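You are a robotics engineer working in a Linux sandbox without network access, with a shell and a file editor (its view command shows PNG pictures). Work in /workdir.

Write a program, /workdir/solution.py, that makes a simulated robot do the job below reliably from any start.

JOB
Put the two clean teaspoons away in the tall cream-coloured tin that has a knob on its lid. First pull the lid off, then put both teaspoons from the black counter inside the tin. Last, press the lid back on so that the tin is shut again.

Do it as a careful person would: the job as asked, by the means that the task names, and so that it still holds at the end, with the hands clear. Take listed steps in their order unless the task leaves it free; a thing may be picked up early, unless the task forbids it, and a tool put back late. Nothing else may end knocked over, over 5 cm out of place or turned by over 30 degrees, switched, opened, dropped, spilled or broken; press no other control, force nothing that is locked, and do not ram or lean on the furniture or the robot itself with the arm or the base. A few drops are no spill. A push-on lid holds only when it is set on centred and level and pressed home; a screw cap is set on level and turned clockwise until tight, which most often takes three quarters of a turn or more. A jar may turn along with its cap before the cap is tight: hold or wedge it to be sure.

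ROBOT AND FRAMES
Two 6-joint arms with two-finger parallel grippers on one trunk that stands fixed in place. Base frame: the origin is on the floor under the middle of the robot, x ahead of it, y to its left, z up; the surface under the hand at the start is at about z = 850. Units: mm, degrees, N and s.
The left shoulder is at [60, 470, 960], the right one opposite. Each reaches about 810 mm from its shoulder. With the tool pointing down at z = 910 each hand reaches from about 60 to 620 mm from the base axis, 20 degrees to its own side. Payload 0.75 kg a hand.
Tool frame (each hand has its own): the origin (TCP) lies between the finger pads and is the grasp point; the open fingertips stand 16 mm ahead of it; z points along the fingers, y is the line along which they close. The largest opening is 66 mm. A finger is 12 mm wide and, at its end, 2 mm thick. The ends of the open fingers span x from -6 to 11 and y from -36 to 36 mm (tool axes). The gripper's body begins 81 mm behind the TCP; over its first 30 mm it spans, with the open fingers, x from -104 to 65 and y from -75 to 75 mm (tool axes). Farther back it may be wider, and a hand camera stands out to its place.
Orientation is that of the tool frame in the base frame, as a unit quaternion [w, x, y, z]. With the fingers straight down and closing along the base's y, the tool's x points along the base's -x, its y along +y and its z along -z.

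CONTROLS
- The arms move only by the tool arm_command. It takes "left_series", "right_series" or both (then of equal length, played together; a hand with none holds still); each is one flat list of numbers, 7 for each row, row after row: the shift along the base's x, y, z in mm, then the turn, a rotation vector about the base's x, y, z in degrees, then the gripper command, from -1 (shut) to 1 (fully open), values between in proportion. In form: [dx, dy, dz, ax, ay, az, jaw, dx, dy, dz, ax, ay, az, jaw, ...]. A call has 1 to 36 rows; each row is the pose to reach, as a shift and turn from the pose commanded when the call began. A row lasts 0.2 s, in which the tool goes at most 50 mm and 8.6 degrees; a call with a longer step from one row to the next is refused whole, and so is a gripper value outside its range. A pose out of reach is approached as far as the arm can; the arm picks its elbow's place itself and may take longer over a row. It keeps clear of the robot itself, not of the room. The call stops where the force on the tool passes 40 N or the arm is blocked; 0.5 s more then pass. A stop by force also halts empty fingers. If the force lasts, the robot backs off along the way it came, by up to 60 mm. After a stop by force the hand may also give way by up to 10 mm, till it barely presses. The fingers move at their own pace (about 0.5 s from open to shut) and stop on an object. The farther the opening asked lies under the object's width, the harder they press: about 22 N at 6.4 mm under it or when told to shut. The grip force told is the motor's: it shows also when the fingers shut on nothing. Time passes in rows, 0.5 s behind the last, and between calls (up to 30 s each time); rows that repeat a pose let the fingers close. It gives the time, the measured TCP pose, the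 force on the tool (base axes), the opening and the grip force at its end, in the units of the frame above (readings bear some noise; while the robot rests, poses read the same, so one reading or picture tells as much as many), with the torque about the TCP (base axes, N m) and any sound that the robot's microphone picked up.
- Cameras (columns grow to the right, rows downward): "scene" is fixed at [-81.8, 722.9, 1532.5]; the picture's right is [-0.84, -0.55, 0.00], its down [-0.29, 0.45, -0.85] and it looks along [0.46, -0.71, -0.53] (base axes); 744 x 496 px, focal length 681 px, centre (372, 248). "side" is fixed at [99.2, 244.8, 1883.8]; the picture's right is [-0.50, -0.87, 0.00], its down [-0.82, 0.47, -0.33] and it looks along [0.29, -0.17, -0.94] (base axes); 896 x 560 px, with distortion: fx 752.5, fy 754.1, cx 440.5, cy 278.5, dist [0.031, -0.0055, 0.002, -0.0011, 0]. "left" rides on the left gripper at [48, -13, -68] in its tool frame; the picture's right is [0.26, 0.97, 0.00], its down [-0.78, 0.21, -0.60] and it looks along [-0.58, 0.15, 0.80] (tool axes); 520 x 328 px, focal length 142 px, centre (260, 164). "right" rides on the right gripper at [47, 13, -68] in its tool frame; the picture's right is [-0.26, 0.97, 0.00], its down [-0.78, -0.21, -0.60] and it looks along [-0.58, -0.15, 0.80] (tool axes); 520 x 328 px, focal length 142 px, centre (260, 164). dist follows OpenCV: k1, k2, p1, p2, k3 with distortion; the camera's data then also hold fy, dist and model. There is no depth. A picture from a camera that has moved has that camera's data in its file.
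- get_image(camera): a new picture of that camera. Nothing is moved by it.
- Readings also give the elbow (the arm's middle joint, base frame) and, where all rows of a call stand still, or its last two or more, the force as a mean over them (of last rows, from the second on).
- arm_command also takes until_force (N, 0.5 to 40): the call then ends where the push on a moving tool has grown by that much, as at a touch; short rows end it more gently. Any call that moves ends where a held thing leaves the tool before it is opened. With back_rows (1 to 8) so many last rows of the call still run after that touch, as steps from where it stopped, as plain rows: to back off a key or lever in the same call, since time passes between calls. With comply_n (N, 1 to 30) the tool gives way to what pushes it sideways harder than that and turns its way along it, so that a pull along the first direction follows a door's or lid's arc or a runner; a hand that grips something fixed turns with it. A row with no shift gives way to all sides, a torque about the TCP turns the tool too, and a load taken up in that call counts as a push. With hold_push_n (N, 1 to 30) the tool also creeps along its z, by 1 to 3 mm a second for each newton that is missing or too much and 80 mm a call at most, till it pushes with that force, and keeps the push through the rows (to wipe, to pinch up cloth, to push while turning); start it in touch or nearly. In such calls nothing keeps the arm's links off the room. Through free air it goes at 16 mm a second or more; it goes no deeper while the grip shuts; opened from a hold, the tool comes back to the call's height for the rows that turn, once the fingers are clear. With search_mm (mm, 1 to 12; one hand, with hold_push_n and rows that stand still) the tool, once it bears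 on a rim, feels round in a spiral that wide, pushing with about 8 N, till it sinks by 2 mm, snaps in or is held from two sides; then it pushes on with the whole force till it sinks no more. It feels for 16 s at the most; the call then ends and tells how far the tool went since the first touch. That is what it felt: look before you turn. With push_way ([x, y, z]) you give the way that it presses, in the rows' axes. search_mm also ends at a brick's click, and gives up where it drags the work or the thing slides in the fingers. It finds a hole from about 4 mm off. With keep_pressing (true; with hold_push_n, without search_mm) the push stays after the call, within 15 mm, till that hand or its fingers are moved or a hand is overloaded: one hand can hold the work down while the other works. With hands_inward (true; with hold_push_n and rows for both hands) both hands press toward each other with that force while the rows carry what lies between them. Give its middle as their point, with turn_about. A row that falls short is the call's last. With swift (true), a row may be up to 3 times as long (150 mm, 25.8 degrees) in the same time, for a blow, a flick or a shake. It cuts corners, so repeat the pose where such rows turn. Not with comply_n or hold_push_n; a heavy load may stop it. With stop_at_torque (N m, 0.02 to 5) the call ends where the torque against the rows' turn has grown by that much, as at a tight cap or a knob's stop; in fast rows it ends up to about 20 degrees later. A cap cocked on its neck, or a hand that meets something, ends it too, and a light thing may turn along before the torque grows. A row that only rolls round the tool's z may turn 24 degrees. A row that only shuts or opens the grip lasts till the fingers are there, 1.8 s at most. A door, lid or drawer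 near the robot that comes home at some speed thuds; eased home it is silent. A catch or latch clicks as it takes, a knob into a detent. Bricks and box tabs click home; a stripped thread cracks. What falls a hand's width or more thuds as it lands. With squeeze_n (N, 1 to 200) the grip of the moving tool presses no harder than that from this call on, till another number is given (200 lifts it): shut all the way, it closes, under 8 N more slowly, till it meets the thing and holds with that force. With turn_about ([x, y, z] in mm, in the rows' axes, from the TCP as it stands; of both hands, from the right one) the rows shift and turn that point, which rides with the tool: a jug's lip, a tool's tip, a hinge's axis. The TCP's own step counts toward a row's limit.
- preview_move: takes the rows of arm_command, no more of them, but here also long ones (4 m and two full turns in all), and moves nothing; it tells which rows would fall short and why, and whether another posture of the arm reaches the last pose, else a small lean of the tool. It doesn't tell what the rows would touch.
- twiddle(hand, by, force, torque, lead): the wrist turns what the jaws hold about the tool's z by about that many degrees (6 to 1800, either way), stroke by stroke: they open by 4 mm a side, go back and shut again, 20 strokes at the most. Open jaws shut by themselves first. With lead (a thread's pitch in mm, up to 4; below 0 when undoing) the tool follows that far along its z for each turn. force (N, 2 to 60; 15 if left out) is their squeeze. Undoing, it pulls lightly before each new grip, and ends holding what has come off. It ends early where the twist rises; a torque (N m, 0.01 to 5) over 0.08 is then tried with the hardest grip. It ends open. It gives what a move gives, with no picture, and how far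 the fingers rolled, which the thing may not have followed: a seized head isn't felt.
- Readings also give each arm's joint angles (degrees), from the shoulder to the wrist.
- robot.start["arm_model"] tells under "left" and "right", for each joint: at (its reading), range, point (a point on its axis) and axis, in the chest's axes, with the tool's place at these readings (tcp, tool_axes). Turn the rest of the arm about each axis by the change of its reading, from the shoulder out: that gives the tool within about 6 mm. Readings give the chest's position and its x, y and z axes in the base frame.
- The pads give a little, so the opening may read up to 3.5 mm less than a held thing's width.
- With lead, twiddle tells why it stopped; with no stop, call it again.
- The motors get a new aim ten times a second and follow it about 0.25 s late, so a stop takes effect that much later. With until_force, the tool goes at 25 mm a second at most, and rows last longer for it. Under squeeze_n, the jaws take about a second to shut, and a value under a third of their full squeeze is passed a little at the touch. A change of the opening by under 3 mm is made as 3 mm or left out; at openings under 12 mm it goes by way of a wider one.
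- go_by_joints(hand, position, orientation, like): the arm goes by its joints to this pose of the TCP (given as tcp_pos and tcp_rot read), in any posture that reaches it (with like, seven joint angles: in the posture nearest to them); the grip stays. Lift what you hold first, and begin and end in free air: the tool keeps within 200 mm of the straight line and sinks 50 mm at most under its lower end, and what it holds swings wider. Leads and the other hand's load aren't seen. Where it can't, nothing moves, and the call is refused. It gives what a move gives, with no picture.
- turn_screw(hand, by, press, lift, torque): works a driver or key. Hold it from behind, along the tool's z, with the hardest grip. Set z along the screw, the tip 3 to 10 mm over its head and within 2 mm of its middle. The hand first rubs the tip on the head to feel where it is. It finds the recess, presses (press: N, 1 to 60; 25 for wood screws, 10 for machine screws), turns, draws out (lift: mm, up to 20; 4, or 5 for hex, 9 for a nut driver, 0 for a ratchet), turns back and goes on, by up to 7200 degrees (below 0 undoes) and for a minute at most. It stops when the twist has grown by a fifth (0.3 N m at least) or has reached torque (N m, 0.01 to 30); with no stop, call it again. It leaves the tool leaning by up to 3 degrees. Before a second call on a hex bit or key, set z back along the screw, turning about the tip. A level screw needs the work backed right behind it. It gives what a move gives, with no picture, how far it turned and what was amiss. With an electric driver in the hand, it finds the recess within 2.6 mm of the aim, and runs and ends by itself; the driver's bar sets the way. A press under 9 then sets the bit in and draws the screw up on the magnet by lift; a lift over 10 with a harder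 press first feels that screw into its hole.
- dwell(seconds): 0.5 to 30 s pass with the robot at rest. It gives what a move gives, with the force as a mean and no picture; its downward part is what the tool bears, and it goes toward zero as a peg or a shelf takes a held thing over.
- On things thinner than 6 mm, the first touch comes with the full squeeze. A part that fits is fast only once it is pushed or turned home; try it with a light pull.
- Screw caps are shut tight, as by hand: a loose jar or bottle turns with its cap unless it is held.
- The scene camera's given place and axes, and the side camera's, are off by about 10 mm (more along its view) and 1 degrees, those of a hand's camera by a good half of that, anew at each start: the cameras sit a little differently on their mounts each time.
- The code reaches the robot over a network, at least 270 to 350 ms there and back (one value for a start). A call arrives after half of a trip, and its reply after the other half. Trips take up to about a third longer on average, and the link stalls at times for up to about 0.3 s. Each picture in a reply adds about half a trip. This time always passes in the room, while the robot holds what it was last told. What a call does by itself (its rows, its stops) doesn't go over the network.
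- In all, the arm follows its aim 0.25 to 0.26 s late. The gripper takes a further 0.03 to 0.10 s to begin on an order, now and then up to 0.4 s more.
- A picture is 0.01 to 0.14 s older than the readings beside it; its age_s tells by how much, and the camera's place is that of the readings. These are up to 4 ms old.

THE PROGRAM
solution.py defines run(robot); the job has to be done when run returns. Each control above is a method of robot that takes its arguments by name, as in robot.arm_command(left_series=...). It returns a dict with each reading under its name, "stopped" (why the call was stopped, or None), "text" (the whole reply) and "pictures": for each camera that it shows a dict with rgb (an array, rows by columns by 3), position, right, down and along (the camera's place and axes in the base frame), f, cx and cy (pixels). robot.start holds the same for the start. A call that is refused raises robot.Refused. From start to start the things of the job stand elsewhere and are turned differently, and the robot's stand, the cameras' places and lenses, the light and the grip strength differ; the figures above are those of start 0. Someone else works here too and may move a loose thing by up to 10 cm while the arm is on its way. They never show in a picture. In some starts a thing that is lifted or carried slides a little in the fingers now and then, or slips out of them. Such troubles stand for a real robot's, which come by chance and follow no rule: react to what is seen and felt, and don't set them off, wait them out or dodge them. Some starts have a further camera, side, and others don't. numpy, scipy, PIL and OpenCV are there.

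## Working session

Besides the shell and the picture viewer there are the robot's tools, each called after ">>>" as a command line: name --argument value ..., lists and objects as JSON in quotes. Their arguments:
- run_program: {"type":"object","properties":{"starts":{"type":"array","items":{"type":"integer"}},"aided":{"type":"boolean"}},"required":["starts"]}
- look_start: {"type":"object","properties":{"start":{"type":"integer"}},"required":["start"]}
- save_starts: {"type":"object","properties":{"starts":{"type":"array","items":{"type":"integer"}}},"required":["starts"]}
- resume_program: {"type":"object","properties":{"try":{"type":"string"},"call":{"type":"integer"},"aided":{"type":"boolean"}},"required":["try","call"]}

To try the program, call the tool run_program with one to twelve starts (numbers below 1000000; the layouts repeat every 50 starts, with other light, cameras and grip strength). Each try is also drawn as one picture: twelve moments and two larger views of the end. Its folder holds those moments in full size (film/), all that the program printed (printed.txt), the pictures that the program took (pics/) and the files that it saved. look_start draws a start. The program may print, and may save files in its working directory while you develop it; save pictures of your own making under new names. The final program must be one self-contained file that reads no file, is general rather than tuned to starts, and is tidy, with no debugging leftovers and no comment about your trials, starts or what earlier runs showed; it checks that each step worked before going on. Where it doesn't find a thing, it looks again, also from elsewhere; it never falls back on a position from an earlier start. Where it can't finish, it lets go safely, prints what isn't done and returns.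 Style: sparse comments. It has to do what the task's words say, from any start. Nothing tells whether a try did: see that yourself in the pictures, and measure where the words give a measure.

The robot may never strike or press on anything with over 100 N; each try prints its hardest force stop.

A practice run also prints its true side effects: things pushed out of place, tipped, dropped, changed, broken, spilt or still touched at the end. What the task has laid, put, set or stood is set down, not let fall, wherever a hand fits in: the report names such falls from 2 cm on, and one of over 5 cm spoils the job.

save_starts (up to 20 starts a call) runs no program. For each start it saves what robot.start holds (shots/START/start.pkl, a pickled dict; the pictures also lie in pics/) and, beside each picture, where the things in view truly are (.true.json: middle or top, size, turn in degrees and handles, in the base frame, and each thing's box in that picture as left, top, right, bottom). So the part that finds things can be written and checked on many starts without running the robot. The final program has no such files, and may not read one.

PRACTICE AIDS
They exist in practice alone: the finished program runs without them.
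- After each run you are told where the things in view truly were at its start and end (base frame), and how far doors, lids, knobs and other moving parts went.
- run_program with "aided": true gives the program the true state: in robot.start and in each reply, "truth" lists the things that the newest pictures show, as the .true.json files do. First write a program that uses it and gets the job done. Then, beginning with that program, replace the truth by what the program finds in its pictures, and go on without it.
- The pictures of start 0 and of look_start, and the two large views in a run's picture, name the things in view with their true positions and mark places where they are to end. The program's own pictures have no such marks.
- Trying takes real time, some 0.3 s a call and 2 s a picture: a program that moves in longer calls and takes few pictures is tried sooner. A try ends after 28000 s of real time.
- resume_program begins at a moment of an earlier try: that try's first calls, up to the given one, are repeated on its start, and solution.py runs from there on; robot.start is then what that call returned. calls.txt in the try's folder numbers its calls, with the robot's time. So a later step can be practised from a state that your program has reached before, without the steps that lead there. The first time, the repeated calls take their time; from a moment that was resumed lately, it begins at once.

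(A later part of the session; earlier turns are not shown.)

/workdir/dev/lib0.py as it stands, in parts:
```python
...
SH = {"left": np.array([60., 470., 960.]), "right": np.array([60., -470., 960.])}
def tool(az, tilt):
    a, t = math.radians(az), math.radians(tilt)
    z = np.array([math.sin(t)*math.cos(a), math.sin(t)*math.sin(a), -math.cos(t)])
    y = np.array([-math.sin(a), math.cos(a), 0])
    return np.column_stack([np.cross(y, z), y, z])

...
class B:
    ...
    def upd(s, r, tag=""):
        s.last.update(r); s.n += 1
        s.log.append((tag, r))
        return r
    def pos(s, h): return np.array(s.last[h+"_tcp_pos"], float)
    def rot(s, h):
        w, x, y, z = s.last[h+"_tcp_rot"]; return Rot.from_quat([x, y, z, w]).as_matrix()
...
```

```bash
cd /workdir; cut -c1-200 runs/005_start1/printed.txt | head -28; python3 - <<'E'
import pickle
L=pickle.load(open('runs/005_start1/log.pkl','rb'))
for t,r in L:
    if 'heard' in r['text']: print({k:v for k,v in r.items() if k not in('truth','pictures')})
E
```

```text
[1] read t=25.6 right p=[565.5, -10.8, 1057.6] tilt=51.8 az=42.5 F=[-17.1, -14.4, -5.5] M=[0.3, -0.21, 0.05] w=20.0 g=31.8 q=[42.2, 36.5, 0.0, 50.6, 0.5, 41.2, -0.5] stop=None
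    tin [570.0, -15.0, 917.0] 0 lid [574.0, -16.0, 1032.0] 1 [1009.0, 1055.0] [[575.0, -17.0, 1049.0]] {}
[3] down t=27.7 right p=[566.4, -10.6, 1042.8] tilt=51.9 az=42.4 F=[2.8, 2.8, 6.3] M=[-0.32, 0.35, -0.02] w=20.0 g=31.9 q=[42.1, 36.6, 0.0, 53.2, 0.4, 38.3, -0.4] stop=None
    tin [570.0, -15.0, 917.0] 0 lid [576.0, -16.0, 1017.0] 1 [994.0, 1040.0] [[576.0, -17.0, 1034.0]] {}
[5] align t=29.1 right p=[564.9, -11.2, 1031.8] tilt=51.2 az=41.9 F=[18.8, 14.9, 7.8] M=[-0.07, 0.49, 0.09] w=20.0 g=31.5 q=[42.3, 36.6, 0.0, 55.1, -0.1, 37.1, 0.6] stop=None
    tin [570.0, -15.0, 917.0] 0 lid [574.0, -17.0, 1006.0] 2 [982.0, 1030.0] [[574.0, -18.0, 1024.0]] {}
[7] align t=30.7 right p=[563.9, -11.1, 1032.1] tilt=51.5 az=41.7 F=[20.8, 15.3, 8.1] M=[-0.11, 0.42, -0.03] w=20.0 g=32.3 q=[42.5, 36.2, 0.0, 55.7, -0.8, 36.6, 1.3] stop=None
    tin [570.0, -15.0, 918.0] 0 lid [573.0, -17.0, 1006.0] 1 [982.0, 1030.0] [[573.0, -17.0, 1023.0]] {}
[9] align t=32.2 right p=[559.5, -8.4, 1031.3] tilt=51.4 az=41.6 F=[18.9, 15.8, 7.4] M=[0.01, 0.42, -0.06] w=20.0 g=32.5 q=[43.0, 35.9, 0.0, 56.4, -1.2, 36.4, 2.2] stop=None
    tin [569.0, -13.0, 919.0] 2 lid [569.0, -14.0, 1005.0] 2 [981.0, 1030.0] [[569.0, -15.0, 1023.0]] {}
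[11] down t=34.1 right p=[557.3, -6.1, 1030.7] tilt=51.8 az=41.6 F=[17.0, 13.7, 8.7] M=[-0.07, 0.61, 0.06] w=20.0 g=32.3 q=[43.2, 35.7, 0.0, 57.1, -1.3, 35.5, 2.6] stop=None
[]
    tin [568.0, -12.0, 920.0] 3 lid [567.0, -12.0, 1005.0] 3 [980.0, 1030.0] [[567.0, -13.0, 1023.0]] {}
[13] down t=36.1 right p=[557.0, -6.2, 1030.4] tilt=52.4 az=41.7 F=[15.8, 13.1, 10.1] M=[-0.04, 0.53, 0.04] w=20.0 g=31.6 q=[43.2, 35.3, 0.0, 58.2, -1.3, 34.2, 2.7] stop=None
[]
    tin [568.0, -12.0, 920.0] 3 lid [567.0, -12.0, 1005.0] 3 [979.0, 1031.0] [[567.0, -13.0, 1022.0]] {}
[15] down t=38.1 right p=[555.1, -7.9, 1021.4] tilt=51.9 az=42.1 F=[8.7, 7.2, 7.4] M=[-0.3, 0.4, -0.05] w=20.0 g=32.3 q=[43.3, 35.1, 0.0, 59.9, -1.5, 33.2, 2.1] stop=None
[]
    tin [566.0, -13.0, 918.0] 0 lid [565.0, -14.0, 995.0] 3 [969.0, 1021.0] [[565.0, -15.0, 1013.0]] {}
[17] down t=40.2 right p=[555.3, -7.0, 1020.7] tilt=52.3 az=42.3 F=[8.6, 6.4, 8.0] M=[-0.42, 0.39, -0.08] w=20.0 g=32.1 q=[43.3, 35.1, 0.0, 60.3, -1.7, 32.3, 1.9] stop=None
[]
    tin [566.0, -13.0, 917.0] 0 lid [565.0, -13.0, 995.0] 3 [969.0, 1020.0] [[566.0, -14.0, 1012.0]] {}
[19] down t=42.1 right p=[555.7, -5.9, 1018.7] tilt=52.8 az=42.5 F=[10.5, 9.4, 10.6] M=[-0.43, 0.32, -0.01] w=20.0 g=31.6 q=[43.4, 35.1, 0.0, 60.9, -1.8, 31.2, 1.7] stop=None
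['heard: snap']
    tin [566.0, -13.0, 917.0] 0 lid [566.0, -13.0, 993.0] 1 [970.0, 1016.0] [[566.0, -13.0, 1010.0]] {}
[21] down t=44.1 right p=[555.6, -5.7, 1018.6] tilt=53.6 az=42.5 F=[11.4, 11.6, 14.4] M=[-0.43, 0.35, 0.0] w=20.0 g=31.5 q=[43.4, 34.9, 0.0, 61.8, -1.8, 29.9, 1.9] stop=None
[]
    tin [566.0, -13.0, 917.0] 0 lid [566.0, -13.0, 993.0] 1 [970.0, 1016.0] [[566.0, -13.0, 1010.0]] {}
{'stopped': None, 'text': "t: 42.1\nleft_tcp_pos: [273.1, 98.8, 1170.4]\nleft_tcp_rot: [-0.003, 0.0, 1.0, 0.004]\nleft_wrist_force: [0.6, -0.5, 1.3]\nleft_moment: [0.05, 0.0, -0.01]\nleft_grip_width: 66.0\nleft_grasp_force: 0.0\nleft_joint angles: [60.1, 24.1, 0.0, 33.6, 0.1, 123.0, 60.1]\nleft_elbow: [148.0, 317.0, 1210.0]\nright_tcp_pos: [555.7, -5.9, 1018.7]\nright_tcp_rot: [0.415, -0.326, 0.834, 0.158]\nright_wrist_force: [10.5, 9.4, 10.6]\nright_moment: [-0.43, 0.32, -0.01]\nright_grip_width: 20.0\nright_grasp_force: 31.6\nright_joint angles: [43.4, 35.1, 0.0, 60.9, -1.8, 31.2, 1.7]\nright_elbow: [221.1, -318.0, 1170.9]\nright joints allow a turn about the tool's z of: [170.0, -170.0]\nchest position: [-0.2, -0.1, 960.0]\nchest axes: [[1.0, 0.0, 0.0002], [0.0, 1.0, 0.0], [-0.0002, 0.0, 1.0]]\nheard: snap", 't': 42.1, 'left_tcp_pos': [273.1, 98.8, 1170.4], 'left_tcp_rot': [-0.003, 0.0, 1.0, 0.004], 'left_wrist_force': [0.6, -0.5, 1.3], 'left_moment': [0.05, 0.0, -0.01], 'left_grip_width': 66.0, 'left_grasp_force': 0.0, 'left_joint angles': [60.1, 24.1, 0.0, 33.6, 0.1, 123.0, 60.1], 'left_elbow': [148.0, 317.0, 1210.0], 'right_tcp_pos': [555.7, -5.9, 1018.7], 'right_tcp_rot': [0.415, -0.326, 0.834, 0.158], 'right_wrist_force': [10.5, 9.4, 10.6], 'right_moment': [-0.43, 0.32, -0.01], 'right_grip_width': 20.0, 'right_grasp_force': 31.6, 'right_joint angles': [43.4, 35.1, 0.0,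 60.9, -1.8, 31.2, 1.7], 'right_elbow': [221.1, -318.0, 1170.9], "right joints allow a turn about the tool's z of": [170.0, -170.0], 'chest position': [-0.2, -0.1, 960.0], 'chest axes': [[1.0, 0.0, 0.0002], [0.0, 1.0, 0.0], [-0.0002, 0.0, 1.0]], 'heard': 'snap'}
```

```bash
cd /workdir; cat > dev/kin0.py <<'E'
class Kin:
    J = [0, 1, 3, 4, 5, 6]
    def __init__(s, m, chest):
        s.at = np.array(m["at"])[s.J]; s.rng = np.array(m["range"])[s.J]
        s.pt = np.array(m["point"])[s.J] + chest
        s.ax = np.array(m["axis"])[s.J]; s.ax /= np.linalg.norm(s.ax, axis=1)[:, None]
        s.tcp = np.array(m["tcp"]) + chest
        s.R0 = Rot.from_matrix(np.array(m["tool_axes"]).T).as_matrix()
    def fk(s, q, jac=False):
        R = np.eye(3); t = np.zeros(3); A = []; P = []
        Rs = Rot.from_rotvec(s.ax*np.radians(q-s.at)[:, None]).as_matrix()
        for j in range(6):
            A.append(R@s.ax[j]); P.append(R@s.pt[j]+t)
            t = t + R@(s.pt[j]-Rs[j]@s.pt[j]); R = R@Rs[j]
        p = R@s.tcp+t
        if not jac: return p, R@s.R0
        A = np.array(A); P = np.array(P)
        return p, R@s.R0, np.vstack([np.cross(A, p-P).T*math.pi/180, A.T])
    def ik(s, p, R, q):
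        q = np.array(q, float)
        for _ in range(60):
            p0, R0, J = s.fk(q, True)
            e = np.r_[p-p0, Rot.from_matrix(R@R0.T).as_rotvec(degrees=True)]
            if np.abs(e).max() < 1e-3: break
            d = np.linalg.solve(J.T@J+1e-5*np.eye(6), J.T@e)
            q += d*min(1, 15/np.abs(d).max())
        return q
def quat(R):
    x, y, z, w = Rot.from_matrix(R).as_quat(); return [float(w), float(x), float(y), float(z)]
E
cat > dev/e3.py <<'E'
def run(robot):
    b = B(robot); rng = np.random.default_rng(0); out = []
    for h in ("right", "left"):
        K = Kin(robot.start["arm_model"][h], np.array([0, 0, 960.]))
        sg = 1 if h == "right" else -1
        for (r, z, tilt, az) in [(680, 1080, 58, 20), (480, 1020, 0, 10), (560, 1090, 40, 30), (400, 1150, 0, 0)]:
            p = SH[h]+[r*math.cos(math.radians(az)), sg*r*math.sin(math.radians(az)), z-960]; R = tool(sg*az, tilt)
            rr = b.upd(robot.go_by_joints(hand=h, position=[float(v) for v in p], orientation=quat(R)))
            qm = lambda: np.array(b.last[h+"_joint angles"])[K.J]
            qc = K.ik(p, R, qm()); q0 = qc.copy()
            out.append((h, "go", qc.copy(), qm(), b.pos(h), b.rot(h), b.last[h+"_wrist_force"], b.last["t"]))
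            print(h, "go", np.round(qc, 2), np.round(qm()-qc, 2), np.round(b.pos(h)-p, 1), np.round(K.fk(qm())[0]-b.pos(h), 1), rr["stopped"], b.last["t"])
            seq = [1, 2, 2.5, 3, 3, 2.5, 2, 1.5, 1, .5, 0, -.5, -1, -2, 1, -2, 0, 0]
            for k in seq:
                qn = q0 + k*np.array([1, -1, -1, 1, 1, 1.])
                p1, R1 = K.fk(qc); p2, R2 = K.fk(qn)
                d = p2-p1; rv = Rot.from_matrix(R2@R1.T).as_rotvec(degrees=True)
                n = max(2, math.ceil(np.linalg.norm(d)/15), math.ceil(np.linalg.norm(rv)/4))
                rows = []
                for i in range(1, n+1): rows += list(d*i/n)+list(rv*i/n)+[1]
                b.upd(robot.arm_command(**{h+"_series": [float(x) for x in rows]}))
                qc = qn
                out.append((h, k, qc.copy(), qm(), b.pos(h), b.rot(h), b.last[h+"_wrist_force"], b.last["t"]))
                print("   ", k, np.round(qm()-qc, 2), b.last[h+"_wrist_force"])
    pickle.dump(out, open("fr.pkl", "wb"))
E
cat dev/lib0.py dev/kin0.py dev/e3.py > solution.py
```

```text
(no output)
```

>>> run_program --starts '[1,4]' --aided true

```text
start 1: the program ran to its end; ended at 209 s after 152 calls; force stops 0; side effects: none; picture: runs/006_start1/film.png
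truly, at the start (base frame, mm): tea canister middle [569.0, -12.0, 917.0], turned 75.0 degrees; teaspoon middle [410.0, 150.0, 857.0], turned -90.0 degrees; teaspoon middle [430.0, -240.0, 857.0], turned -90.0 degrees; can of tomatoes middle [330.0, -50.0, 905.0], turned -90.0 degrees; lid middle [569.0, -12.0, 993.0], turned 75.0 degrees; ramekin middle [350.0, -410.0, 873.0], turned -90.0 degrees
truly, at the end (base frame, mm): tea canister middle [569.0, -12.0, 917.0], turned 75.0 degrees; teaspoon middle [410.0, 150.0, 857.0], turned -90.0 degrees; teaspoon middle [430.0, -240.0, 857.0], turned -90.0 degrees; garlic bulb middle [569.0, 469.0, 877.0], turned -90.0 degrees; mortar middle [598.0, -462.0, 895.0], turned -90.0 degrees; garlic skin middle [558.0, 467.0, 866.0], turned -90.0 degrees; garlic skin middle [563.0, 456.0, 866.0], turned -90.0 degrees; garlic skin middle [578.0, 457.0, 866.0], turned -90.0 degrees; garlic skin middle [579.0, 474.0, 866.0], turned -90.0 degrees; ramekin middle [350.0, -410.0, 873.0], turned -90.0 degrees; kitchen scale middle [390.0, -630.0, 859.0], turned -90.0 degrees; pestle middle [620.0, -670.0, 869.0], turned -65.0 degrees; kitchen scale tare button middle [304.0, -685.0, 869.0], slid to -0.0 (shut 0.0, open 2.0); bowl middle [750.0, 450.0, 884.0], turned -90.0 degrees
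truly, parts that move: kitchen scale tare button slides from 0 (shut) to 2 (open) mm: -0 at the start, -0 to -0 on the way, -0 at the end
00e+00  5.138e+01 -6.000e-02] [ 0.    2.63 -0.28 -0.3   0.82  0.06] [  4.1  -0.9 -25. ] [-0.3 -0.4 -0.4] None 158.9
    1 [-0.2   2.53  0.92 -0.2  -0.08 -0.14] [1.3, 0.6, -7.9]
    2 [ 0.1   2.43  0.92 -0.5   0.02  0.16] [3.2, -1.8, -5.7]
    2.5 [ 0.    2.63  0.52 -0.6   0.42  0.26] [2.1, -1.1, -7.3]
    3 [ 0.1   2.33  0.82 -0.4   0.02  0.26] [2.7, -0.9, -6.1]
    3 [ 0.1   2.23  0.82 -0.4   0.02  0.26] [7.2, -5.5, -2.1]
    2.5 [ 0.1   1.63  0.32  0.2   0.22 -0.04] [12.0, -9.2, 7.0]
    2 [ 0.3   1.13  0.02 -0.2   0.22  0.16] [3.8, -4.1, 2.3]
    1.5 [ 0.1   0.63 -0.08  0.1   0.42 -0.04] [4.7, -4.0, 6.7]
    1 [ 0.1   0.13  0.62  0.1  -0.28  0.06] [-5.9, 2.2, -0.6]
    0.5 [ 0.1   0.33  0.12  0.1   0.32 -0.04] [-1.0, -0.6, 4.8]
    0 [ 0.2   0.13  0.32 -0.1   0.12  0.16] [2.2, -1.4, 7.1]
    -0.5 [ 0.1   0.13  0.22  0.3  -0.08 -0.14] [1.6, -2.8, 6.7]
    -1 [ 0.3   0.13  0.22 -0.2   0.22  0.26] [1.1, -1.6, 6.5]
    -2 [ 0.1   0.23  0.02  0.4   0.32 -0.04] [1.3, -0.3, 6.9]
    1 [-0.4   2.63  0.52 -0.    0.22 -0.44] [0.8, -0.5, -8.7]
    -2 [ 0.   -0.07  0.42  0.5   0.22 -0.34] [0.9, -1.1, 6.4]
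    0 [-0.1   1.93  1.22 -0.4  -0.18 -0.24] [-0.8, 1.6, -8.1]
    0 [-0.1   1.93  1.02 -0.2   0.12  0.06] [-0.5, 0.2, -7.2]
left go [-1.0000e-02  1.1960e+01  5.6810e+01 -0.0000e+00  1.1127e+02 -5.0000e-02] [ 0.21  2.14  0.89 -0.2  -0.37  0.05] [  6.4  -1.  -19.5] [0.1 0.2 0.1] None 185.0
    1 [-0.19  2.54  0.29 -0.2   0.03  0.05] [0.9, 0.5, -8.6]
    2 [-0.09  2.44  0.39 -0.4   0.03 -0.15] [1.5, 1.3, -7.7]
    2.5 [-0.19  2.04  0.79 -0.1  -0.17 -0.15] [1.6, 1.3, -8.0]
    3 [-0.09  2.14  0.69 -0.1   0.03 -0.05] [2.1, 0.6, -7.3]
    3 [-0.09  2.14  0.69 -0.1   0.03 -0.05] [4.9, 0.8, -3.7]
    2.5 [ 0.21  1.64  0.09 -0.1   0.23  0.05] [9.9, -0.9, 5.9]
    2 [0.11 1.04 0.29 0.3  0.03 0.25] [9.5, -0.1, 8.0]
    1.5 [0.01 0.54 0.19 0.1  0.03 0.05] [1.0, 0.3, 3.0]
    1 [ 0.11  0.14  0.49  0.1  -0.27 -0.05] [3.9, -0.6, 8.5]
    0.5 [ 0.21 -0.26  0.59  0.2  -0.27  0.25] [2.9, -0.4, 7.1]
    0 [0.21 0.04 0.19 0.1  0.03 0.05] [0.8, -0.4, 5.9]
    -0.5 [ 0.11  0.14 -0.01  0.2  -0.07  0.15] [-4.1, -1.6, 0.8]
    -1 [ 0.21 -0.06  0.69  0.2  -0.47  0.15] [-5.6, -0.7, -0.1]
    -2 [ 0.11  0.24 -0.21  0.3   0.23  0.15] [2.9, -1.3, 6.5]
    1 [-0.09  2.54  0.29  0.    0.03  0.05] [1.4, 0.9, -8.7]
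    -2 [ 0.31  0.14 -0.21  0.2   0.13  0.25] [1.6, -0.9, 7.5]
    0 [-0.09  2.14  0.29 -0.3   0.33 -0.15] [-3.8, 0.0, -9.2]
    0 [-0.09  2.04  0.09 -0.3   0.33 -0.05] [12.2, 0.1, 4.8]

start 4: the program ran to its end; ended at 212 s after 152 calls; force stops 0; side effects: none; picture: runs/006_start4/film.png
truly, at the start (base frame, mm): tea canister middle [637.0, 126.0, 917.0], turned 70.0 degrees; teaspoon middle [510.0, 200.0, 857.0], turned -90.0 degrees; teaspoon middle [530.0, -190.0, 857.0], turned -90.0 degrees; ramekin middle [450.0, -360.0, 873.0], turned -90.0 degrees; kitchen scale tare button middle [404.0, -635.0, 869.0], slid to -0.0 (shut 0.0, open 2.0); can of tomatoes middle [430.0, 0.0, 905.0], turned -90.0 degrees; kitchen scale middle [490.0, -580.0, 859.0], turned -90.0 degrees; lid middle [637.0, 126.0, 993.0], turned 70.0 degrees
truly, at the end (base frame, mm): tea canister middle [637.0, 126.0, 917.0], turned 70.0 degrees; teaspoon middle [510.0, 200.0, 857.0], turned -90.0 degrees; teaspoon middle [530.0, -190.0, 857.0], turned -90.0 degrees; ramekin middle [450.0, -360.0, 873.0], turned -90.0 degrees; kitchen scale middle [490.0, -580.0, 859.0], turned -90.0 degrees; kitchen scale tare button middle [404.0, -635.0, 869.0], slid to -0.0 (shut 0.0, open 2.0); mortar middle [698.0, -412.0, 895.0], turned -90.0 degrees; lid middle [637.0, 126.0, 993.0], turned 70.0 degrees; pestle middle [720.0, -620.0, 869.0], turned -65.0 degrees
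truly, parts that move: kitchen scale tare button slides from 0 (shut) to 2 (open) mm: -0 at the start, -0 to -0 on the way, -0 at the end
 5.140e+01 -6.000e-02] [-0.09  2.7  -0.25 -0.1   0.6  -0.04] [  4.6  -0.8 -25.9] [-0.1 -0.5  0. ] None 160.9
    1 [-0.19  2.6   0.85 -0.2  -0.1  -0.34] [1.6, 0.2, -8.0]
    2 [-0.29  2.5   0.95 -0.    0.   -0.44] [1.4, -0.7, -9.3]
    2.5 [-0.09  2.6   0.75 -0.4   0.1  -0.04] [1.4, 0.3, -9.0]
    3 [-0.09  2.4   0.75 -0.2   0.   -0.04] [4.5, -1.4, -6.3]
    3 [-0.09  2.3   0.75 -0.2   0.   -0.04] [7.8, -4.5, -2.9]
    2.5 [ 0.01  1.8   0.25  0.3   0.3  -0.04] [11.3, -7.6, 5.0]
    2 [ 0.21  1.3  -0.15 -0.    0.6   0.06] [5.4, -3.7, 4.3]
    1.5 [0.11 0.8  0.15 0.1  0.2  0.06] [7.3, -4.8, 6.7]
    1 [ 0.01  0.3   0.25  0.4   0.   -0.24] [1.6, -2.5, 6.8]
    0.5 [ 0.11  0.2   0.05  0.3   0.2  -0.04] [-0.8, -0.4, 5.3]
    0 [ 0.11  0.2  -0.15  0.2   0.5  -0.14] [0.9, -0.5, 7.1]
    -0.5 [ 0.21 -0.    0.15 -0.1   0.2   0.06] [1.2, -1.0, 7.6]
    -1 [ 0.01  0.2  -0.15  0.3   0.3  -0.14] [-1.4, 0.5, 5.0]
    -2 [ 0.21  0.2  -0.05  0.1   0.4   0.46] [2.2, -1.4, 7.0]
    1 [-0.09  2.5   1.05 -0.3  -0.3  -0.14] [1.2, -0.3, -8.9]
    -2 [ 0.01  0.3  -0.25  0.6   0.7  -0.24] [1.4, -1.9, 7.7]
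    0 [-0.09  2.3   0.85 -0.3  -0.1   0.26] [-0.6, 1.9, -9.5]
    0 [ 0.01  2.3   0.75 -0.3  -0.1   0.26] [3.1, -1.1, -5.7]
left go [-1.0000e-02  1.1960e+01  5.6820e+01 -0.0000e+00  1.1127e+02 -6.0000e-02] [ 0.31  2.24  0.98 -0.2  -0.57 -0.04] [  7.1  -1.6 -20.9] [0.2 0.  0.3] None 187.4
    1 [-0.09  2.34  0.88 -0.2  -0.27  0.06] [1.1, 1.2, -8.9]
    2 [-0.09  2.34  0.88 -0.2  -0.27 -0.34] [1.5, 0.3, -7.7]
    2.5 [ 0.01  2.34  0.78 -0.2  -0.17 -0.14] [2.8, -0.3, -6.8]
    3 [ 0.01  2.24  0.68 -0.4  -0.17  0.06] [1.3, -0.4, -9.3]
    3 [ 0.01  2.14  0.68 -0.3  -0.17  0.06] [9.2, 0.3, -0.1]
    2.5 [ 0.31  1.64  0.18 -0.1   0.13  0.26] [14.3, -2.2, 11.2]
    2 [0.21 1.04 0.18 0.   0.03 0.06] [14.5, -1.8, 12.2]
    1.5 [ 0.21  0.54 -0.02 -0.1   0.13  0.36] [5.8, -1.1, 8.8]
    1 [ 0.11  0.14 -0.02  0.2   0.13  0.26] [2.7, 0.1, 9.0]
    0.5 [ 0.01  0.14 -0.32  0.4   0.33 -0.04] [1.3, -1.4, 8.5]
    0 [ 0.11  0.24  0.28  0.1  -0.07 -0.04] [-11.6, -0.3, -7.0]
    -0.5 [ 0.11  0.34 -0.12  0.2   0.33  0.26] [-6.9, -0.8, -0.4]
    -1 [ 0.21  0.04 -0.02  0.    0.03  0.26] [0.6, -0.6, 6.7]
    -2 [0.11 0.14 0.08 0.2  0.13 0.06] [-3.2, -1.4, 3.1]
    1 [-0.29  2.44  0.48  0.   -0.17 -0.24] [1.0, 0.2, -7.7]
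    -2 [ 0.01 -0.06  0.08  0.4   0.03  0.06] [2.5, -1.3, 8.4]
    0 [-0.19  2.14  0.78 -0.2  -0.17 -0.14] [-1.0, 0.4, -8.2]
    0 [-0.09  2.04  0.78  0.   -0.17 -0.04] [1.7, 0.9, -5.0]
```

```bash
cd /workdir; python3 - <<'E'
import pickle, numpy as np, cv2
np.set_printoptions(suppress=True,precision=1,linewidth=200)
for r in ('006_start1','006_start4'):
    o=pickle.load(open(f'runs/{r}/fr.pkl','rb'))
    for i in range(0,len(o),19):
        blk=o[i:i+19]; e=np.array([x[3]-x[2] for x in blk])
        print(r,blk[0][0],blk[0][2], 'go err',e[0])
        if i<76:
          for j,n in ((1,'J2'),(2,'J4'),(4,'J6')): print('    ',n,e[1:,j])
E
```

```text
006_start1 right [20.  32.3 56.9  0.  32.8 -0.1] go err [ 0.1  0.3  0.2  0.2  0.7 -0.3]
     J2 [1.4 2.4 2.6 2.8 2.8 2.2 1.7 1.2 0.7 0.2 0.1 0.5 0.1 0.3 2.9 0.2 2.2 2.2]
     J4 [0.9 0.6 0.9 1.  0.9 0.7 0.3 0.2 0.2 0.3 0.5 0.1 0.5 0.2 1.1 0.4 0.5 0.5]
     J6 [ 0.1 -0.  -0.  -0.  -0.  -0.1  0.3  0.2  0.3  0.3  0.1  0.5  0.2  0.3 -0.4  0.2  0.2  0.2]
006_start1 right [10.  24.9 62.7  0.  92.5 -0. ] go err [ 0.2  2.5  0.1 -0.  -0.2  0. ]
     J2 [ 2.6  2.6  2.5  2.6  2.6  2.   1.5  1.   0.5  0.2  0.4  0.3  0.   0.   2.7 -0.1  1.9  1.9]
     J4 [ 0.6  0.8  0.7  0.5  0.5  0.1  0.1  0.1  0.1  0.   0.  -0.1  0.4  0.2  0.4  0.4  0.9  0.9]
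     J6 [-0.2 -0.3 -0.3 -0.2 -0.2 -0.1  0.   0.   0.   0.2  0.2  0.2 -0.2  0.2 -0.1 -0.1 -0.4 -0.3]
006_start1 right [30.  14.3 74.4  0.  51.4 -0.1] go err [-0.2  2.5  0.  -0.2  0.4 -0. ]
     J2 [2.6 2.7 2.5 2.4 2.4 1.8 1.3 0.8 0.3 0.3 0.1 0.  0.1 0.1 2.2 0.4 2.4 2.3]
     J4 [ 0.5  0.6  0.6  0.8  0.7  0.2  0.3  0.3  0.2 -0.1  0.5  0.2  0.   0.3  1.3 -0.1  0.8  0.8]
     J6 [ 0.1  0.   0.  -0.1 -0.1  0.4  0.2  0.1  0.4  0.5  0.   0.3  0.6  0.  -0.5  0.1  0.   0. ]
006_start1 right [ -0.   12.   56.8   0.  111.3  -0. ] go err [ 0.3  2.4  0.4 -0.  -0.1  0. ]
     J2 [ 2.5  2.2  2.5  2.4  2.1  1.6  1.1  0.6  0.3  0.3  0.3 -0.1 -0.1  0.1  2.  -0.2  1.8  1.8]
     J4 [ 0.2  0.5  0.1  0.1  0.1 -0.1  0.3  0.1 -0.2 -0.  -0.2  0.5  0.2 -0.   1.1  0.6  0.6  0.5]
     J6 [ 0.1 -0.2  0.2  0.2  0.2  0.2  0.   0.1  0.3  0.1  0.4 -0.3 -0.1  0.3 -0.6 -0.3 -0.1  0. ]
006_start1 left [20.  32.3 56.9  0.  32.8 -0.1] go err [ 0.   0.4 -0.2  0.5  0.8 -0.4]
006_start1 left [10.  24.9 62.7 -0.  92.5 -0.1] go err [ 0.1  2.6  0.   0.  -0.4 -0. ]
006_start1 left [30.  14.3 74.4  0.  51.4 -0.1] go err [ 0.   2.6 -0.3 -0.3  0.8  0.1]
006_start1 left [ -0.   12.   56.8  -0.  111.3  -0.1] go err [ 0.2  2.1  0.9 -0.2 -0.4  0.1]
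006_start4 right [20.  32.3 56.9 -0.  32.9 -0. ] go err [-0.2  0.6  0.6  0.3  0.8 -0.3]
     J2 [1.6 2.5 2.8 2.8 2.7 2.2 1.7 1.2 0.7 0.3 0.5 0.5 0.4 0.4 2.8 0.5 2.5 2.5]
     J4 [ 0.6  1.   0.9  0.6  0.6  0.1  0.   0.4  0.2  0.2 -0.1  0.1  0.   0.3  0.9 -0.2  0.5  0.2]
     J6 [ 0.4 -0.1  0.   0.1  0.1  0.1  0.2 -0.1  0.1  0.1  0.5  0.1  0.3 -0.2  0.1  0.4  0.2  0.4]
006_start4 right [10.  24.9 62.7 -0.  92.5 -0. ] go err [ 0.1  2.5 -0.1  0.  -0.4 -0.2]
     J2 [2.5 2.5 2.6 2.5 2.5 2.  1.5 0.9 0.5 0.2 0.3 0.4 0.1 0.3 2.7 0.4 2.4 2.3]
     J4 [ 0.8  0.6  0.6  0.7  0.6  0.1  0.   0.   0.1  0.1  0.   0.   0.3  0.   0.3 -0.1  0.6  0.6]
     J6 [-0.2  0.  -0.1  0.   0.   0.   0.1  0.   0.   0.2  0.1  0.1 -0.1  0.   0.1  0.2 -0.1 -0.1]
006_start4 right [30.  14.3 74.4 -0.  51.4 -0. ] go err [-0.2  2.4 -0.2 -0.1  0.4  0.3]
     J2 [2.3 2.4 2.1 2.3 2.2 1.7 1.2 0.7 0.2 0.  0.1 0.3 0.4 0.1 2.4 0.3 2.3 2.3]
     J4 [ 0.9  0.8  1.   0.9  0.8  0.3  0.1  0.   0.1  0.4  0.2  0.   0.   0.2  0.7 -0.3  1.   0.8]
     J6 [-0.1  0.1 -0.2 -0.2 -0.1  0.3  0.1  0.3  0.4 -0.2  0.   0.1  0.2  0.   0.2  0.6 -0.2  0. ]
006_start4 right [ -0.   12.   56.8  -0.  111.3  -0. ] go err [ 0.2  2.   0.9  0.1 -0.3 -0.2]
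     J2 [ 1.9  1.9  1.9  1.9  1.9  1.3  0.8  0.3 -0.1  0.   0.1  0.4  0.1  0.   1.9  0.   2.   1.9]
     J4 [ 1.1  1.   0.9  0.6  0.6  0.1  0.1  0.4  0.3  0.2  0.2 -0.   0.1  0.2  0.9  0.2  1.   1. ]
     J6 [-0.5 -0.4 -0.2 -0.1 -0.1  0.1  0.1 -0.3 -0.2 -0.1  0.   0.1  0.   0.  -0.3  0.1 -0.4 -0.4]
006_start4 left [20.  32.3 56.9  0.  32.9 -0.1] go err [ 0.2  0.2  0.9 -0.2  0.4  0.3]
006_start4 left [10.  24.9 62.7 -0.  92.5 -0.1] go err [ 0.1  2.7 -0.1  0.  -0.4 -0. ]
006_start4 left [30.  14.3 74.4  0.  51.4 -0.1] go err [-0.1  2.7 -0.3 -0.1  0.6 -0. ]
006_start4 left [ -0.   12.   56.8  -0.  111.3  -0.1] go err [ 0.3  2.2  1.  -0.2 -0.6 -0. ]
```

```bash
cd /workdir; cat > dev/lib1.py <<'E'
import math, pickle
import numpy as np
import cv2
from scipy.spatial.transform import Rotation as Rot
np.set_printoptions(suppress=True, precision=1, linewidth=200)
SH = {"left": np.array([60., 470., 960.]), "right": np.array([60., -470., 960.])}
LAG_NEG = np.array([.12, 2.5, .75, .2, .25, .1])
LAG_POS = np.array([-.1, .18, .1, -.2, -.1, -.1])

def tool(az, tilt):
    a, t = math.radians(az), math.radians(tilt)
    z = np.array([math.sin(t)*math.cos(a), math.sin(t)*math.sin(a), -math.cos(t)])
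    y = np.array([-math.sin(a), math.cos(a), 0])
    return np.column_stack([np.cross(y, z), y, z])
def azim(h, p):
    return math.degrees(math.atan2(p[1]-SH[h][1], p[0]-SH[h][0]))
def rv(R): return Rot.from_matrix(R).as_rotvec(degrees=True)
def rm(v): return Rot.from_rotvec(v, degrees=True).as_matrix()
E
cat dev/kin0.py >> dev/lib1.py; cat >> dev/lib1.py <<'E'
class W:
    def __init__(s, robot):
        s.r = robot; s.last = dict(robot.start); s.log = []; s.n = 0
    def upd(s, r, tag=""):
        s.last.update(r); s.last["heard"] = r.get("heard"); s.n += 1; s.log.append((tag, dict(s.last), ))
        return r
    def img(s, c, tag="img"):
        return s.upd(s.r.get_image(camera=c), tag)["pictures"][c]
    def truth(s, name): return [t for t in s.last["truth"] if t["name"] == name]
    def save(s): pickle.dump(s.log, open("log.pkl", "wb"))
class Arm:
    def __init__(s, w, h, model):
        s.w = w; s.h = h; s.K = Kin(model[h], np.array([0, 0, 960.])); s.jaw = 1.; s.cmd = None
    @property
    def p(s): return np.array(s.w.last[s.h+"_tcp_pos"], float)
    @property
    def R(s):
        w, x, y, z = s.w.last[s.h+"_tcp_rot"]; return Rot.from_quat([x, y, z, w]).as_matrix()
    @property
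    def q(s): return s.K.ik(s.p, s.R, np.array(s.w.last[s.h+"_joint angles"])[Kin.J])
    def show(s, tag="", goal=None):
        l = s.w.last; R = s.R; h = s.h
        e = s.q-s.K.ik(*s.cmd, s.q) if s.cmd else None
        print(f"[{s.w.n}] {tag} t={l['t']} p={s.p} err={None if goal is None else s.p-goal} tilt={math.degrees(math.acos(-R[2,2])):.1f} F={l[h+'_wrist_force']} w={l[h+'_grip_width']} q={s.q} e={e} {l.get('stopped') or ''} {l.get('heard') or ''}")
    def go(s, p, R, tag="go"):
        s.w.upd(s.w.r.go_by_joints(hand=s.h, position=[float(v) for v in p], orientation=quat(R)), tag)
        s.cmd = (np.array(p, float), R); s.show(tag, p)
    def send(s, poses, tag="", **kw):
        for i in range(0, len(poses), 36):
            part = poses[i:i+36]; rows = []
            for p, R in part: rows += list(p-s.cmd[0])+list(rv(R@s.cmd[1].T))+[s.jaw]
            r = s.w.upd(s.w.r.arm_command(**{s.h+"_series": [float(x) for x in rows]}, **kw), tag)
            s.cmd = part[-1]
            if r["stopped"]: print("STOP", r["text"]); break
    def move(s, p, R=None, v=20., w=6., tag="", **kw):
        p = np.array(p, float); p0, R0, q = s.p, s.R, s.q
        R = R0 if R is None else R
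        t = rv(R@R0.T); n = max(2, math.ceil(np.linalg.norm(p-p0)/v), math.ceil(np.linalg.norm(t)/w))
        lag = np.clip(q-s.K.ik(*s.cmd, q), LAG_POS, LAG_NEG); ref = q.copy(); poses = []
        for i in range(1, n+1):
            q = s.K.ik(p0+(p-p0)*i/n, rm(t*i/n)@R0, q); d = q-ref
            lag = np.where(d > .08, LAG_POS, np.where(d < -.08, LAG_NEG, lag))
            ref = np.where(np.abs(d) > .08, q, ref)
            poses.append(s.K.fk(q-lag))
        s.send(poses, tag, **kw); s.show(tag, p)
    def grip(s, jaw, tag="grip", **kw):
        s.jaw = jaw; s.send([s.cmd]*2, tag, **kw); s.show(tag)
E
cat > dev/e4.py <<'E'
def run(robot):
    w = W(robot); L, Rr = (Arm(w, h, robot.start["arm_model"]) for h in ("left", "right"))
    pickle.dump(robot.start["arm_model"], open("model.pkl", "wb"))
    L.go([300, 300, 1150], tool(-20, 60))
    for j in (1, .3, -.4, -1):
        L.grip(j); w.img("left", "fing")
    L.grip(1)
    Rr.go([500, -200, 1130], tool(30, 60))
    for j in (1, .3, -.4, -1):
        Rr.grip(j); w.img("right", "fing")
    Rr.grip(-.3)
    Rr.go([520, -60, 1130], tool(90, 60))
    L.go([340, -60, 1110], tool(-15, 35)); w.img("left"); w.img("scene"); w.img("side")
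    L.go([300, 300, 1150], tool(-20, 60))
    rng = np.random.default_rng(1)
    c = np.array([569, -12, 1080.]); R = tool(42, 58)
    Rr.go(c, R)
    for a in (3, 3, 3, 6, 6, 6, 15, 15, 15, 30, 30):
        g = c+rng.normal(size=3)*a*[1, 1, .5]
        Rr.move(g, R); Rr.move(g, R)
    w.save()
E
cat dev/lib1.py dev/e4.py > solution.py
```

```text
(no output)
```

>>> run_program --starts '[1]' --aided true

```text
start 1: the program crashed; ended at 27 s after 22 calls; force stops 0; side effects: none; picture: runs/007_start1/film.png
truly, at the start (base frame, mm): tea canister middle [569.0, -12.0, 917.0], turned 75.0 degrees; teaspoon middle [410.0, 150.0, 857.0], turned -90.0 degrees; teaspoon middle [430.0, -240.0, 857.0], turned -90.0 degrees; can of tomatoes middle [330.0, -50.0, 905.0], turned -90.0 degrees; lid middle [569.0, -12.0, 993.0], turned 75.0 degrees; ramekin middle [350.0, -410.0, 873.0], turned -90.0 degrees
truly, at the end (base frame, mm): tea canister middle [569.0, -12.0, 917.0], turned 75.0 degrees; teaspoon middle [410.0, 150.0, 857.0], turned -90.0 degrees; teaspoon middle [430.0, -240.0, 857.0], turned -90.0 degrees; lid middle [569.0, -12.0, 993.0], turned 75.0 degrees; can of tomatoes middle [330.0, -50.0, 905.0], turned -90.0 degrees; garlic bulb middle [569.0, 469.0, 877.0], turned -90.0 degrees; garlic skin middle [558.0, 467.0, 866.0], turned -90.0 degrees; garlic skin middle [563.0, 456.0, 866.0], turned -90.0 degrees; garlic skin middle [565.0, 476.0, 866.0], turned -90.0 degrees; garlic skin middle [578.0, 457.0, 866.0], turned -90.0 degrees; garlic skin middle [579.0, 474.0, 866.0], turned -90.0 degrees
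0.3]  
[6] grip t=8.1 p=[ 300.9  297.6 1144.1] err=None tilt=58.9 F=[2.4, -7.1, 4.1] w=20.0 q=[ 55.2 -42.6 127.6 -40.9  49.5  49.1] e=[0.2 0.9 0.1 0.1 0.3 0.2]  
[8] grip t=10.0 p=[ 300.9  297.8 1143.9] err=None tilt=58.9 F=[1.6, -7.4, 4.3] w=0.0 q=[ 55.2 -42.6 127.6 -40.9  49.5  49.1] e=[0.1 0.9 0.2 0.1 0.2 0.2]  
[10] grip t=12.2 p=[ 300.8  298.  1143.7] err=None tilt=58.9 F=[2.4, -6.9, 4.3] w=65.8 q=[ 55.1 -42.7 127.7 -40.9  49.4  49.1] e=[0.1 0.8 0.2 0.1 0.2 0.2]  
[11] go t=15.0 p=[ 503.9 -195.9 1109.2] err=[  3.9   4.1 -20.8] tilt=57.4 F=[14.1, 9.1, 3.9] w=66.0 q=[32.5 -0.5 98.9 -5.  24.4  5.7] e=[ 0.2  2.2 -0.1 -0.1  0.5  0.1]  
[12] grip t=16.2 p=[ 503.8 -196.1 1109.1] err=None tilt=57.4 F=[12.4, 9.2, 3.2] w=66.0 q=[32.5 -0.6 99.  -5.  24.4  5.7] e=[ 0.2  2.2 -0.  -0.1  0.4  0.1]  
[14] grip t=18.2 p=[ 503.9 -196.2 1108.9] err=None tilt=57.6 F=[12.0, 10.1, 3.7] w=42.9 q=[32.4 -0.6 99.1 -4.5 24.   5.1] e=[ 0.1  2.1  0.2  0.4  0.1 -0.5]  
[16] grip t=20.1 p=[ 503.1 -196.3 1108.1] err=None tilt=57.3 F=[5.1, 5.8, -3.5] w=20.0 q=[32.4 -0.6 99.2 -4.6 24.3  5.1] e=[ 0.1  2.1  0.2  0.4  0.4 -0.5]  
[18] grip t=22.0 p=[ 504.1 -197.9 1108.9] err=None tilt=57.6 F=[13.7, 8.5, 3.2] w=0.0 q=[32.4 -0.7 99.3 -6.1 24.1  6.7] e=[ 0.1  2.   0.3 -1.2  0.2  1.1]  
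[20] grip t=24.0 p=[ 503.1 -196.9 1109. ] err=None tilt=57.6 F=[8.0, 6.7, -1.4] w=22.9 q=[32.3 -0.8 99.4 -4.4 24.   5.1] e=[ 0.   1.9  0.4  0.5  0.1 -0.5]  
[21] go t=26.1 p=[ 520.1  -59.6 1120. ] err=[  0.1   0.4 -10. ] tilt=59.1 F=[-23.1, -10.5, -9.1] w=22.9 q=[ 27.4  35.8  43.8  53.   73.  -65.5] e=[ 0.1  0.   1.4 -0.4 -0.5 -0.2]  
Traceback (most recent call last):
  File "solution.py", line 107, in run
    L.go([340, -60, 1110], tool(-15, 35)); w.img("left"); w.img("scene"); w.img("side")
    ~~~~^^^^^^^^^^^^^^^^^^^^^^^^^^^^^^^^^
  File "solution.py", line 73, in go
    s.w.upd(s.w.r.go_by_joints(hand=s.h, position=[float(v) for v in p], orientation=quat(R)), tag)
            ~~~~~~~~~~~~~~~~~~^^^^^^^^^^^^^^^^^^^^^^^^^^^^^^^^^^^^^^^^^^^^^^^^^^^^^^^^^^^^^^^
Refused: it found no way there; nothing moved
```

```bash
cd /workdir; python3 - <<'E'
s=open('dev/e4.py').read()
s=s.replace('''    Rr.go([520, -60, 1130], tool(90, 60))
    L.go([340, -60, 1110], tool(-15, 35)); w.img("left"); w.img("scene"); w.img("side")
''','''    Rr.go([500, 0, 1130], tool(90, 70)); w.img("scene"); w.img("side")
    for p in ([330, 40, 1130], [290, 40, 1130], [260, 60, 1130]):
        try:
            L.go(p, tool(-10, 30)); w.img("left"); break
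        except robot.Refused as e: print(e)
''')
open('dev/e4.py','w').write(s)
E
cat dev/lib1.py dev/e4.py > solution.py
```

```text
(no output)
```

>>> run_program --starts '[1]' --aided true

```text
start 1: the program ran to its end; ended at 64 s after 49 calls; force stops 0; side effects: none; picture: runs/008_start1/film.png
truly, at the start (base frame, mm): tea canister middle [569.0, -12.0, 917.0], turned 75.0 degrees; teaspoon middle [410.0, 150.0, 857.0], turned -90.0 degrees; teaspoon middle [430.0, -240.0, 857.0], turned -90.0 degrees; can of tomatoes middle [330.0, -50.0, 905.0], turned -90.0 degrees; lid middle [569.0, -12.0, 993.0], turned 75.0 degrees; ramekin middle [350.0, -410.0, 873.0], turned -90.0 degrees
truly, at the end (base frame, mm): tea canister middle [569.0, -12.0, 917.0], turned 75.0 degrees; teaspoon middle [410.0, 150.0, 857.0], turned -90.0 degrees; teaspoon middle [430.0, -240.0, 857.0], turned -90.0 degrees; lid middle [569.0, -12.0, 993.0], turned 75.0 degrees; can of tomatoes middle [330.0, -50.0, 905.0], turned -90.0 degrees; garlic bulb middle [569.0, 469.0, 877.0], turned -90.0 degrees; garlic skin middle [558.0, 467.0, 866.0], turned -90.0 degrees; garlic skin middle [563.0, 456.0, 866.0], turned -90.0 degrees; garlic skin middle [578.0, 457.0, 866.0], turned -90.0 degrees; garlic skin middle [579.0, 474.0, 866.0], turned -90.0 degrees; mortar middle [598.0, -462.0, 895.0], turned -90.0 degrees
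 -12.1 1078.8] err=[-0.2 -0.3 -2.8] tilt=57.8 F=[-18.5, -17.3, -6.6] w=22.9 q=[41.7 33.9 54.3  0.8 34.  -0.9] e=[-0.2  0.2  1.2  0.8 -0.4 -0.7]  
[36]  t=46.6 p=[ 566.2  -13.  1074.3] err=[ 1.6 -0.  -4.3] tilt=57.3 F=[22.5, 18.9, 5.0] w=22.9 q=[42.1 33.1 56.2 -0.4 33.4  0.4] e=[-0.2  3.1 -0.5  0.1  0.9 -0.1]  
[37]  t=47.9 p=[ 565.6  -13.6 1073.1] err=[ 1.  -0.6 -5.5] tilt=57.5 F=[21.6, 17.8, 5.5] w=22.9 q=[42.1 32.8 57.  -0.3 32.7  0.3] e=[-0.2  2.8  0.3  0.2  0.3 -0.2]  
[38]  t=49.1 p=[ 572.2  -10.7 1076.6] err=[-0.4  1.1 -2.5] tilt=57.5 F=[-19.0, -16.2, -6.4] w=22.9 q=[41.8 34.7 53.2  0.5 34.6 -0.6] e=[ 0.2  0.5  0.4 -0.1  0.4  0. ]  
[39]  t=50.4 p=[ 573.3  -10.3 1077.5] err=[ 0.7  1.5 -1.6] tilt=58.0 F=[20.3, 18.8, 5.8] w=22.9 q=[41.8 34.7 53.2  0.2 34.2 -0.2] e=[ 0.2  2.9 -0.4 -0.3  0.3  0.3]  
[40]  t=51.7 p=[ 559.2  -15.4 1076.1] err=[ 1.9  0.5 -4. ] tilt=57.8 F=[20.3, 17.7, 3.9] w=22.9 q=[42.5 31.1 59.5 -1.2 31.6  1.2] e=[-0.1  3.  -0.1 -0.1  0.2  0.2]  
[41]  t=52.9 p=[ 557.6  -14.5 1075.6] err=[ 0.3  1.4 -4.5] tilt=57.8 F=[16.2, 16.3, 0.8] w=22.9 q=[42.6 31.  59.8 -0.9 31.5  0.9] e=[-0.   2.9  0.1 -0.2 -0.3 -0. ]  
[42]  t=54.3 p=[ 566.2    7.6 1082.7] err=[ 1.3  0.2 -4.9] tilt=57.9 F=[-18.2, -19.6, -8.4] w=22.9 q=[43.8 36.9 48.3 -2.5 37.   2.9] e=[-0.2  0.5  1.1  0.2 -0.6 -0.2]  
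[43]  t=55.5 p=[ 566.6    7.9 1082.3] err=[ 1.7  0.5 -5.3] tilt=57.8 F=[15.5, 14.0, 0.8] w=22.9 q=[43.8 37.1 48.  -2.9 37.2  3.1] e=[-0.1  3.   0.8 -0.2 -0.4  0. ]  
[44]  t=57.2 p=[ 528.3  -39.6 1076.6] err=[-0.   0.7 -2.1] tilt=57.7 F=[15.0, 16.6, 2.7] w=22.9 q=[42.7 22.3 73.7 -1.2 26.4  1.3] e=[ 0.1  2.8 -0.1 -0.   0.5 -0.2]  
[45]  t=58.5 p=[ 527.9  -40.5 1075.9] err=[-0.4 -0.2 -2.8] tilt=57.7 F=[12.6, 12.6, 0.9] w=22.9 q=[42.7 22.1 74.2 -1.1 26.1  1.3] e=[ 0.1  2.6  0.3  0.5  0.3 -0.3]  
[46]  t=59.9 p=[ 556.1   -6.4 1079.9] err=[-0.2 -0.8 -3.4] tilt=57.6 F=[-15.9, -15.9, -6.2] w=22.9 q=[43.4 32.2 56.9 -2.1 33.3  2.5] e=[-0.2  0.2  1.2  0.3 -0.2 -0.2]  
[47]  t=61.2 p=[ 556.7   -5.4 1080. ] err=[ 0.4  0.2 -3.3] tilt=57.8 F=[-16.2, -16.8, -6.7] w=22.9 q=[43.5 32.5 56.5 -2.4 33.4  2.8] e=[-0.1  0.4  0.9  0.1 -0.2  0.1]  
[48]  t=63.0 p=[ 632.3  -46.3 1070.7] err=[-0.2 -0.9 -3.6] tilt=57.7 F=[-24.3, -16.1, -8.3] w=22.9 q=[ 34.8  42.5  40.5   9.4  40.  -11. ] e=[ 0.1  0.   1.6 -0.2 -0.4  0.1]  
[49]  t=64.3 p=[ 632.5  -45.9 1070.5] err=[-0.  -0.5 -3.8] tilt=57.7 F=[-21.2, -15.1, -6.7] w=22.9 q=[ 34.8  42.6  40.3   9.4  40.  -11. ] e=[ 0.   0.1  1.4 -0.1 -0.3  0.1]
```

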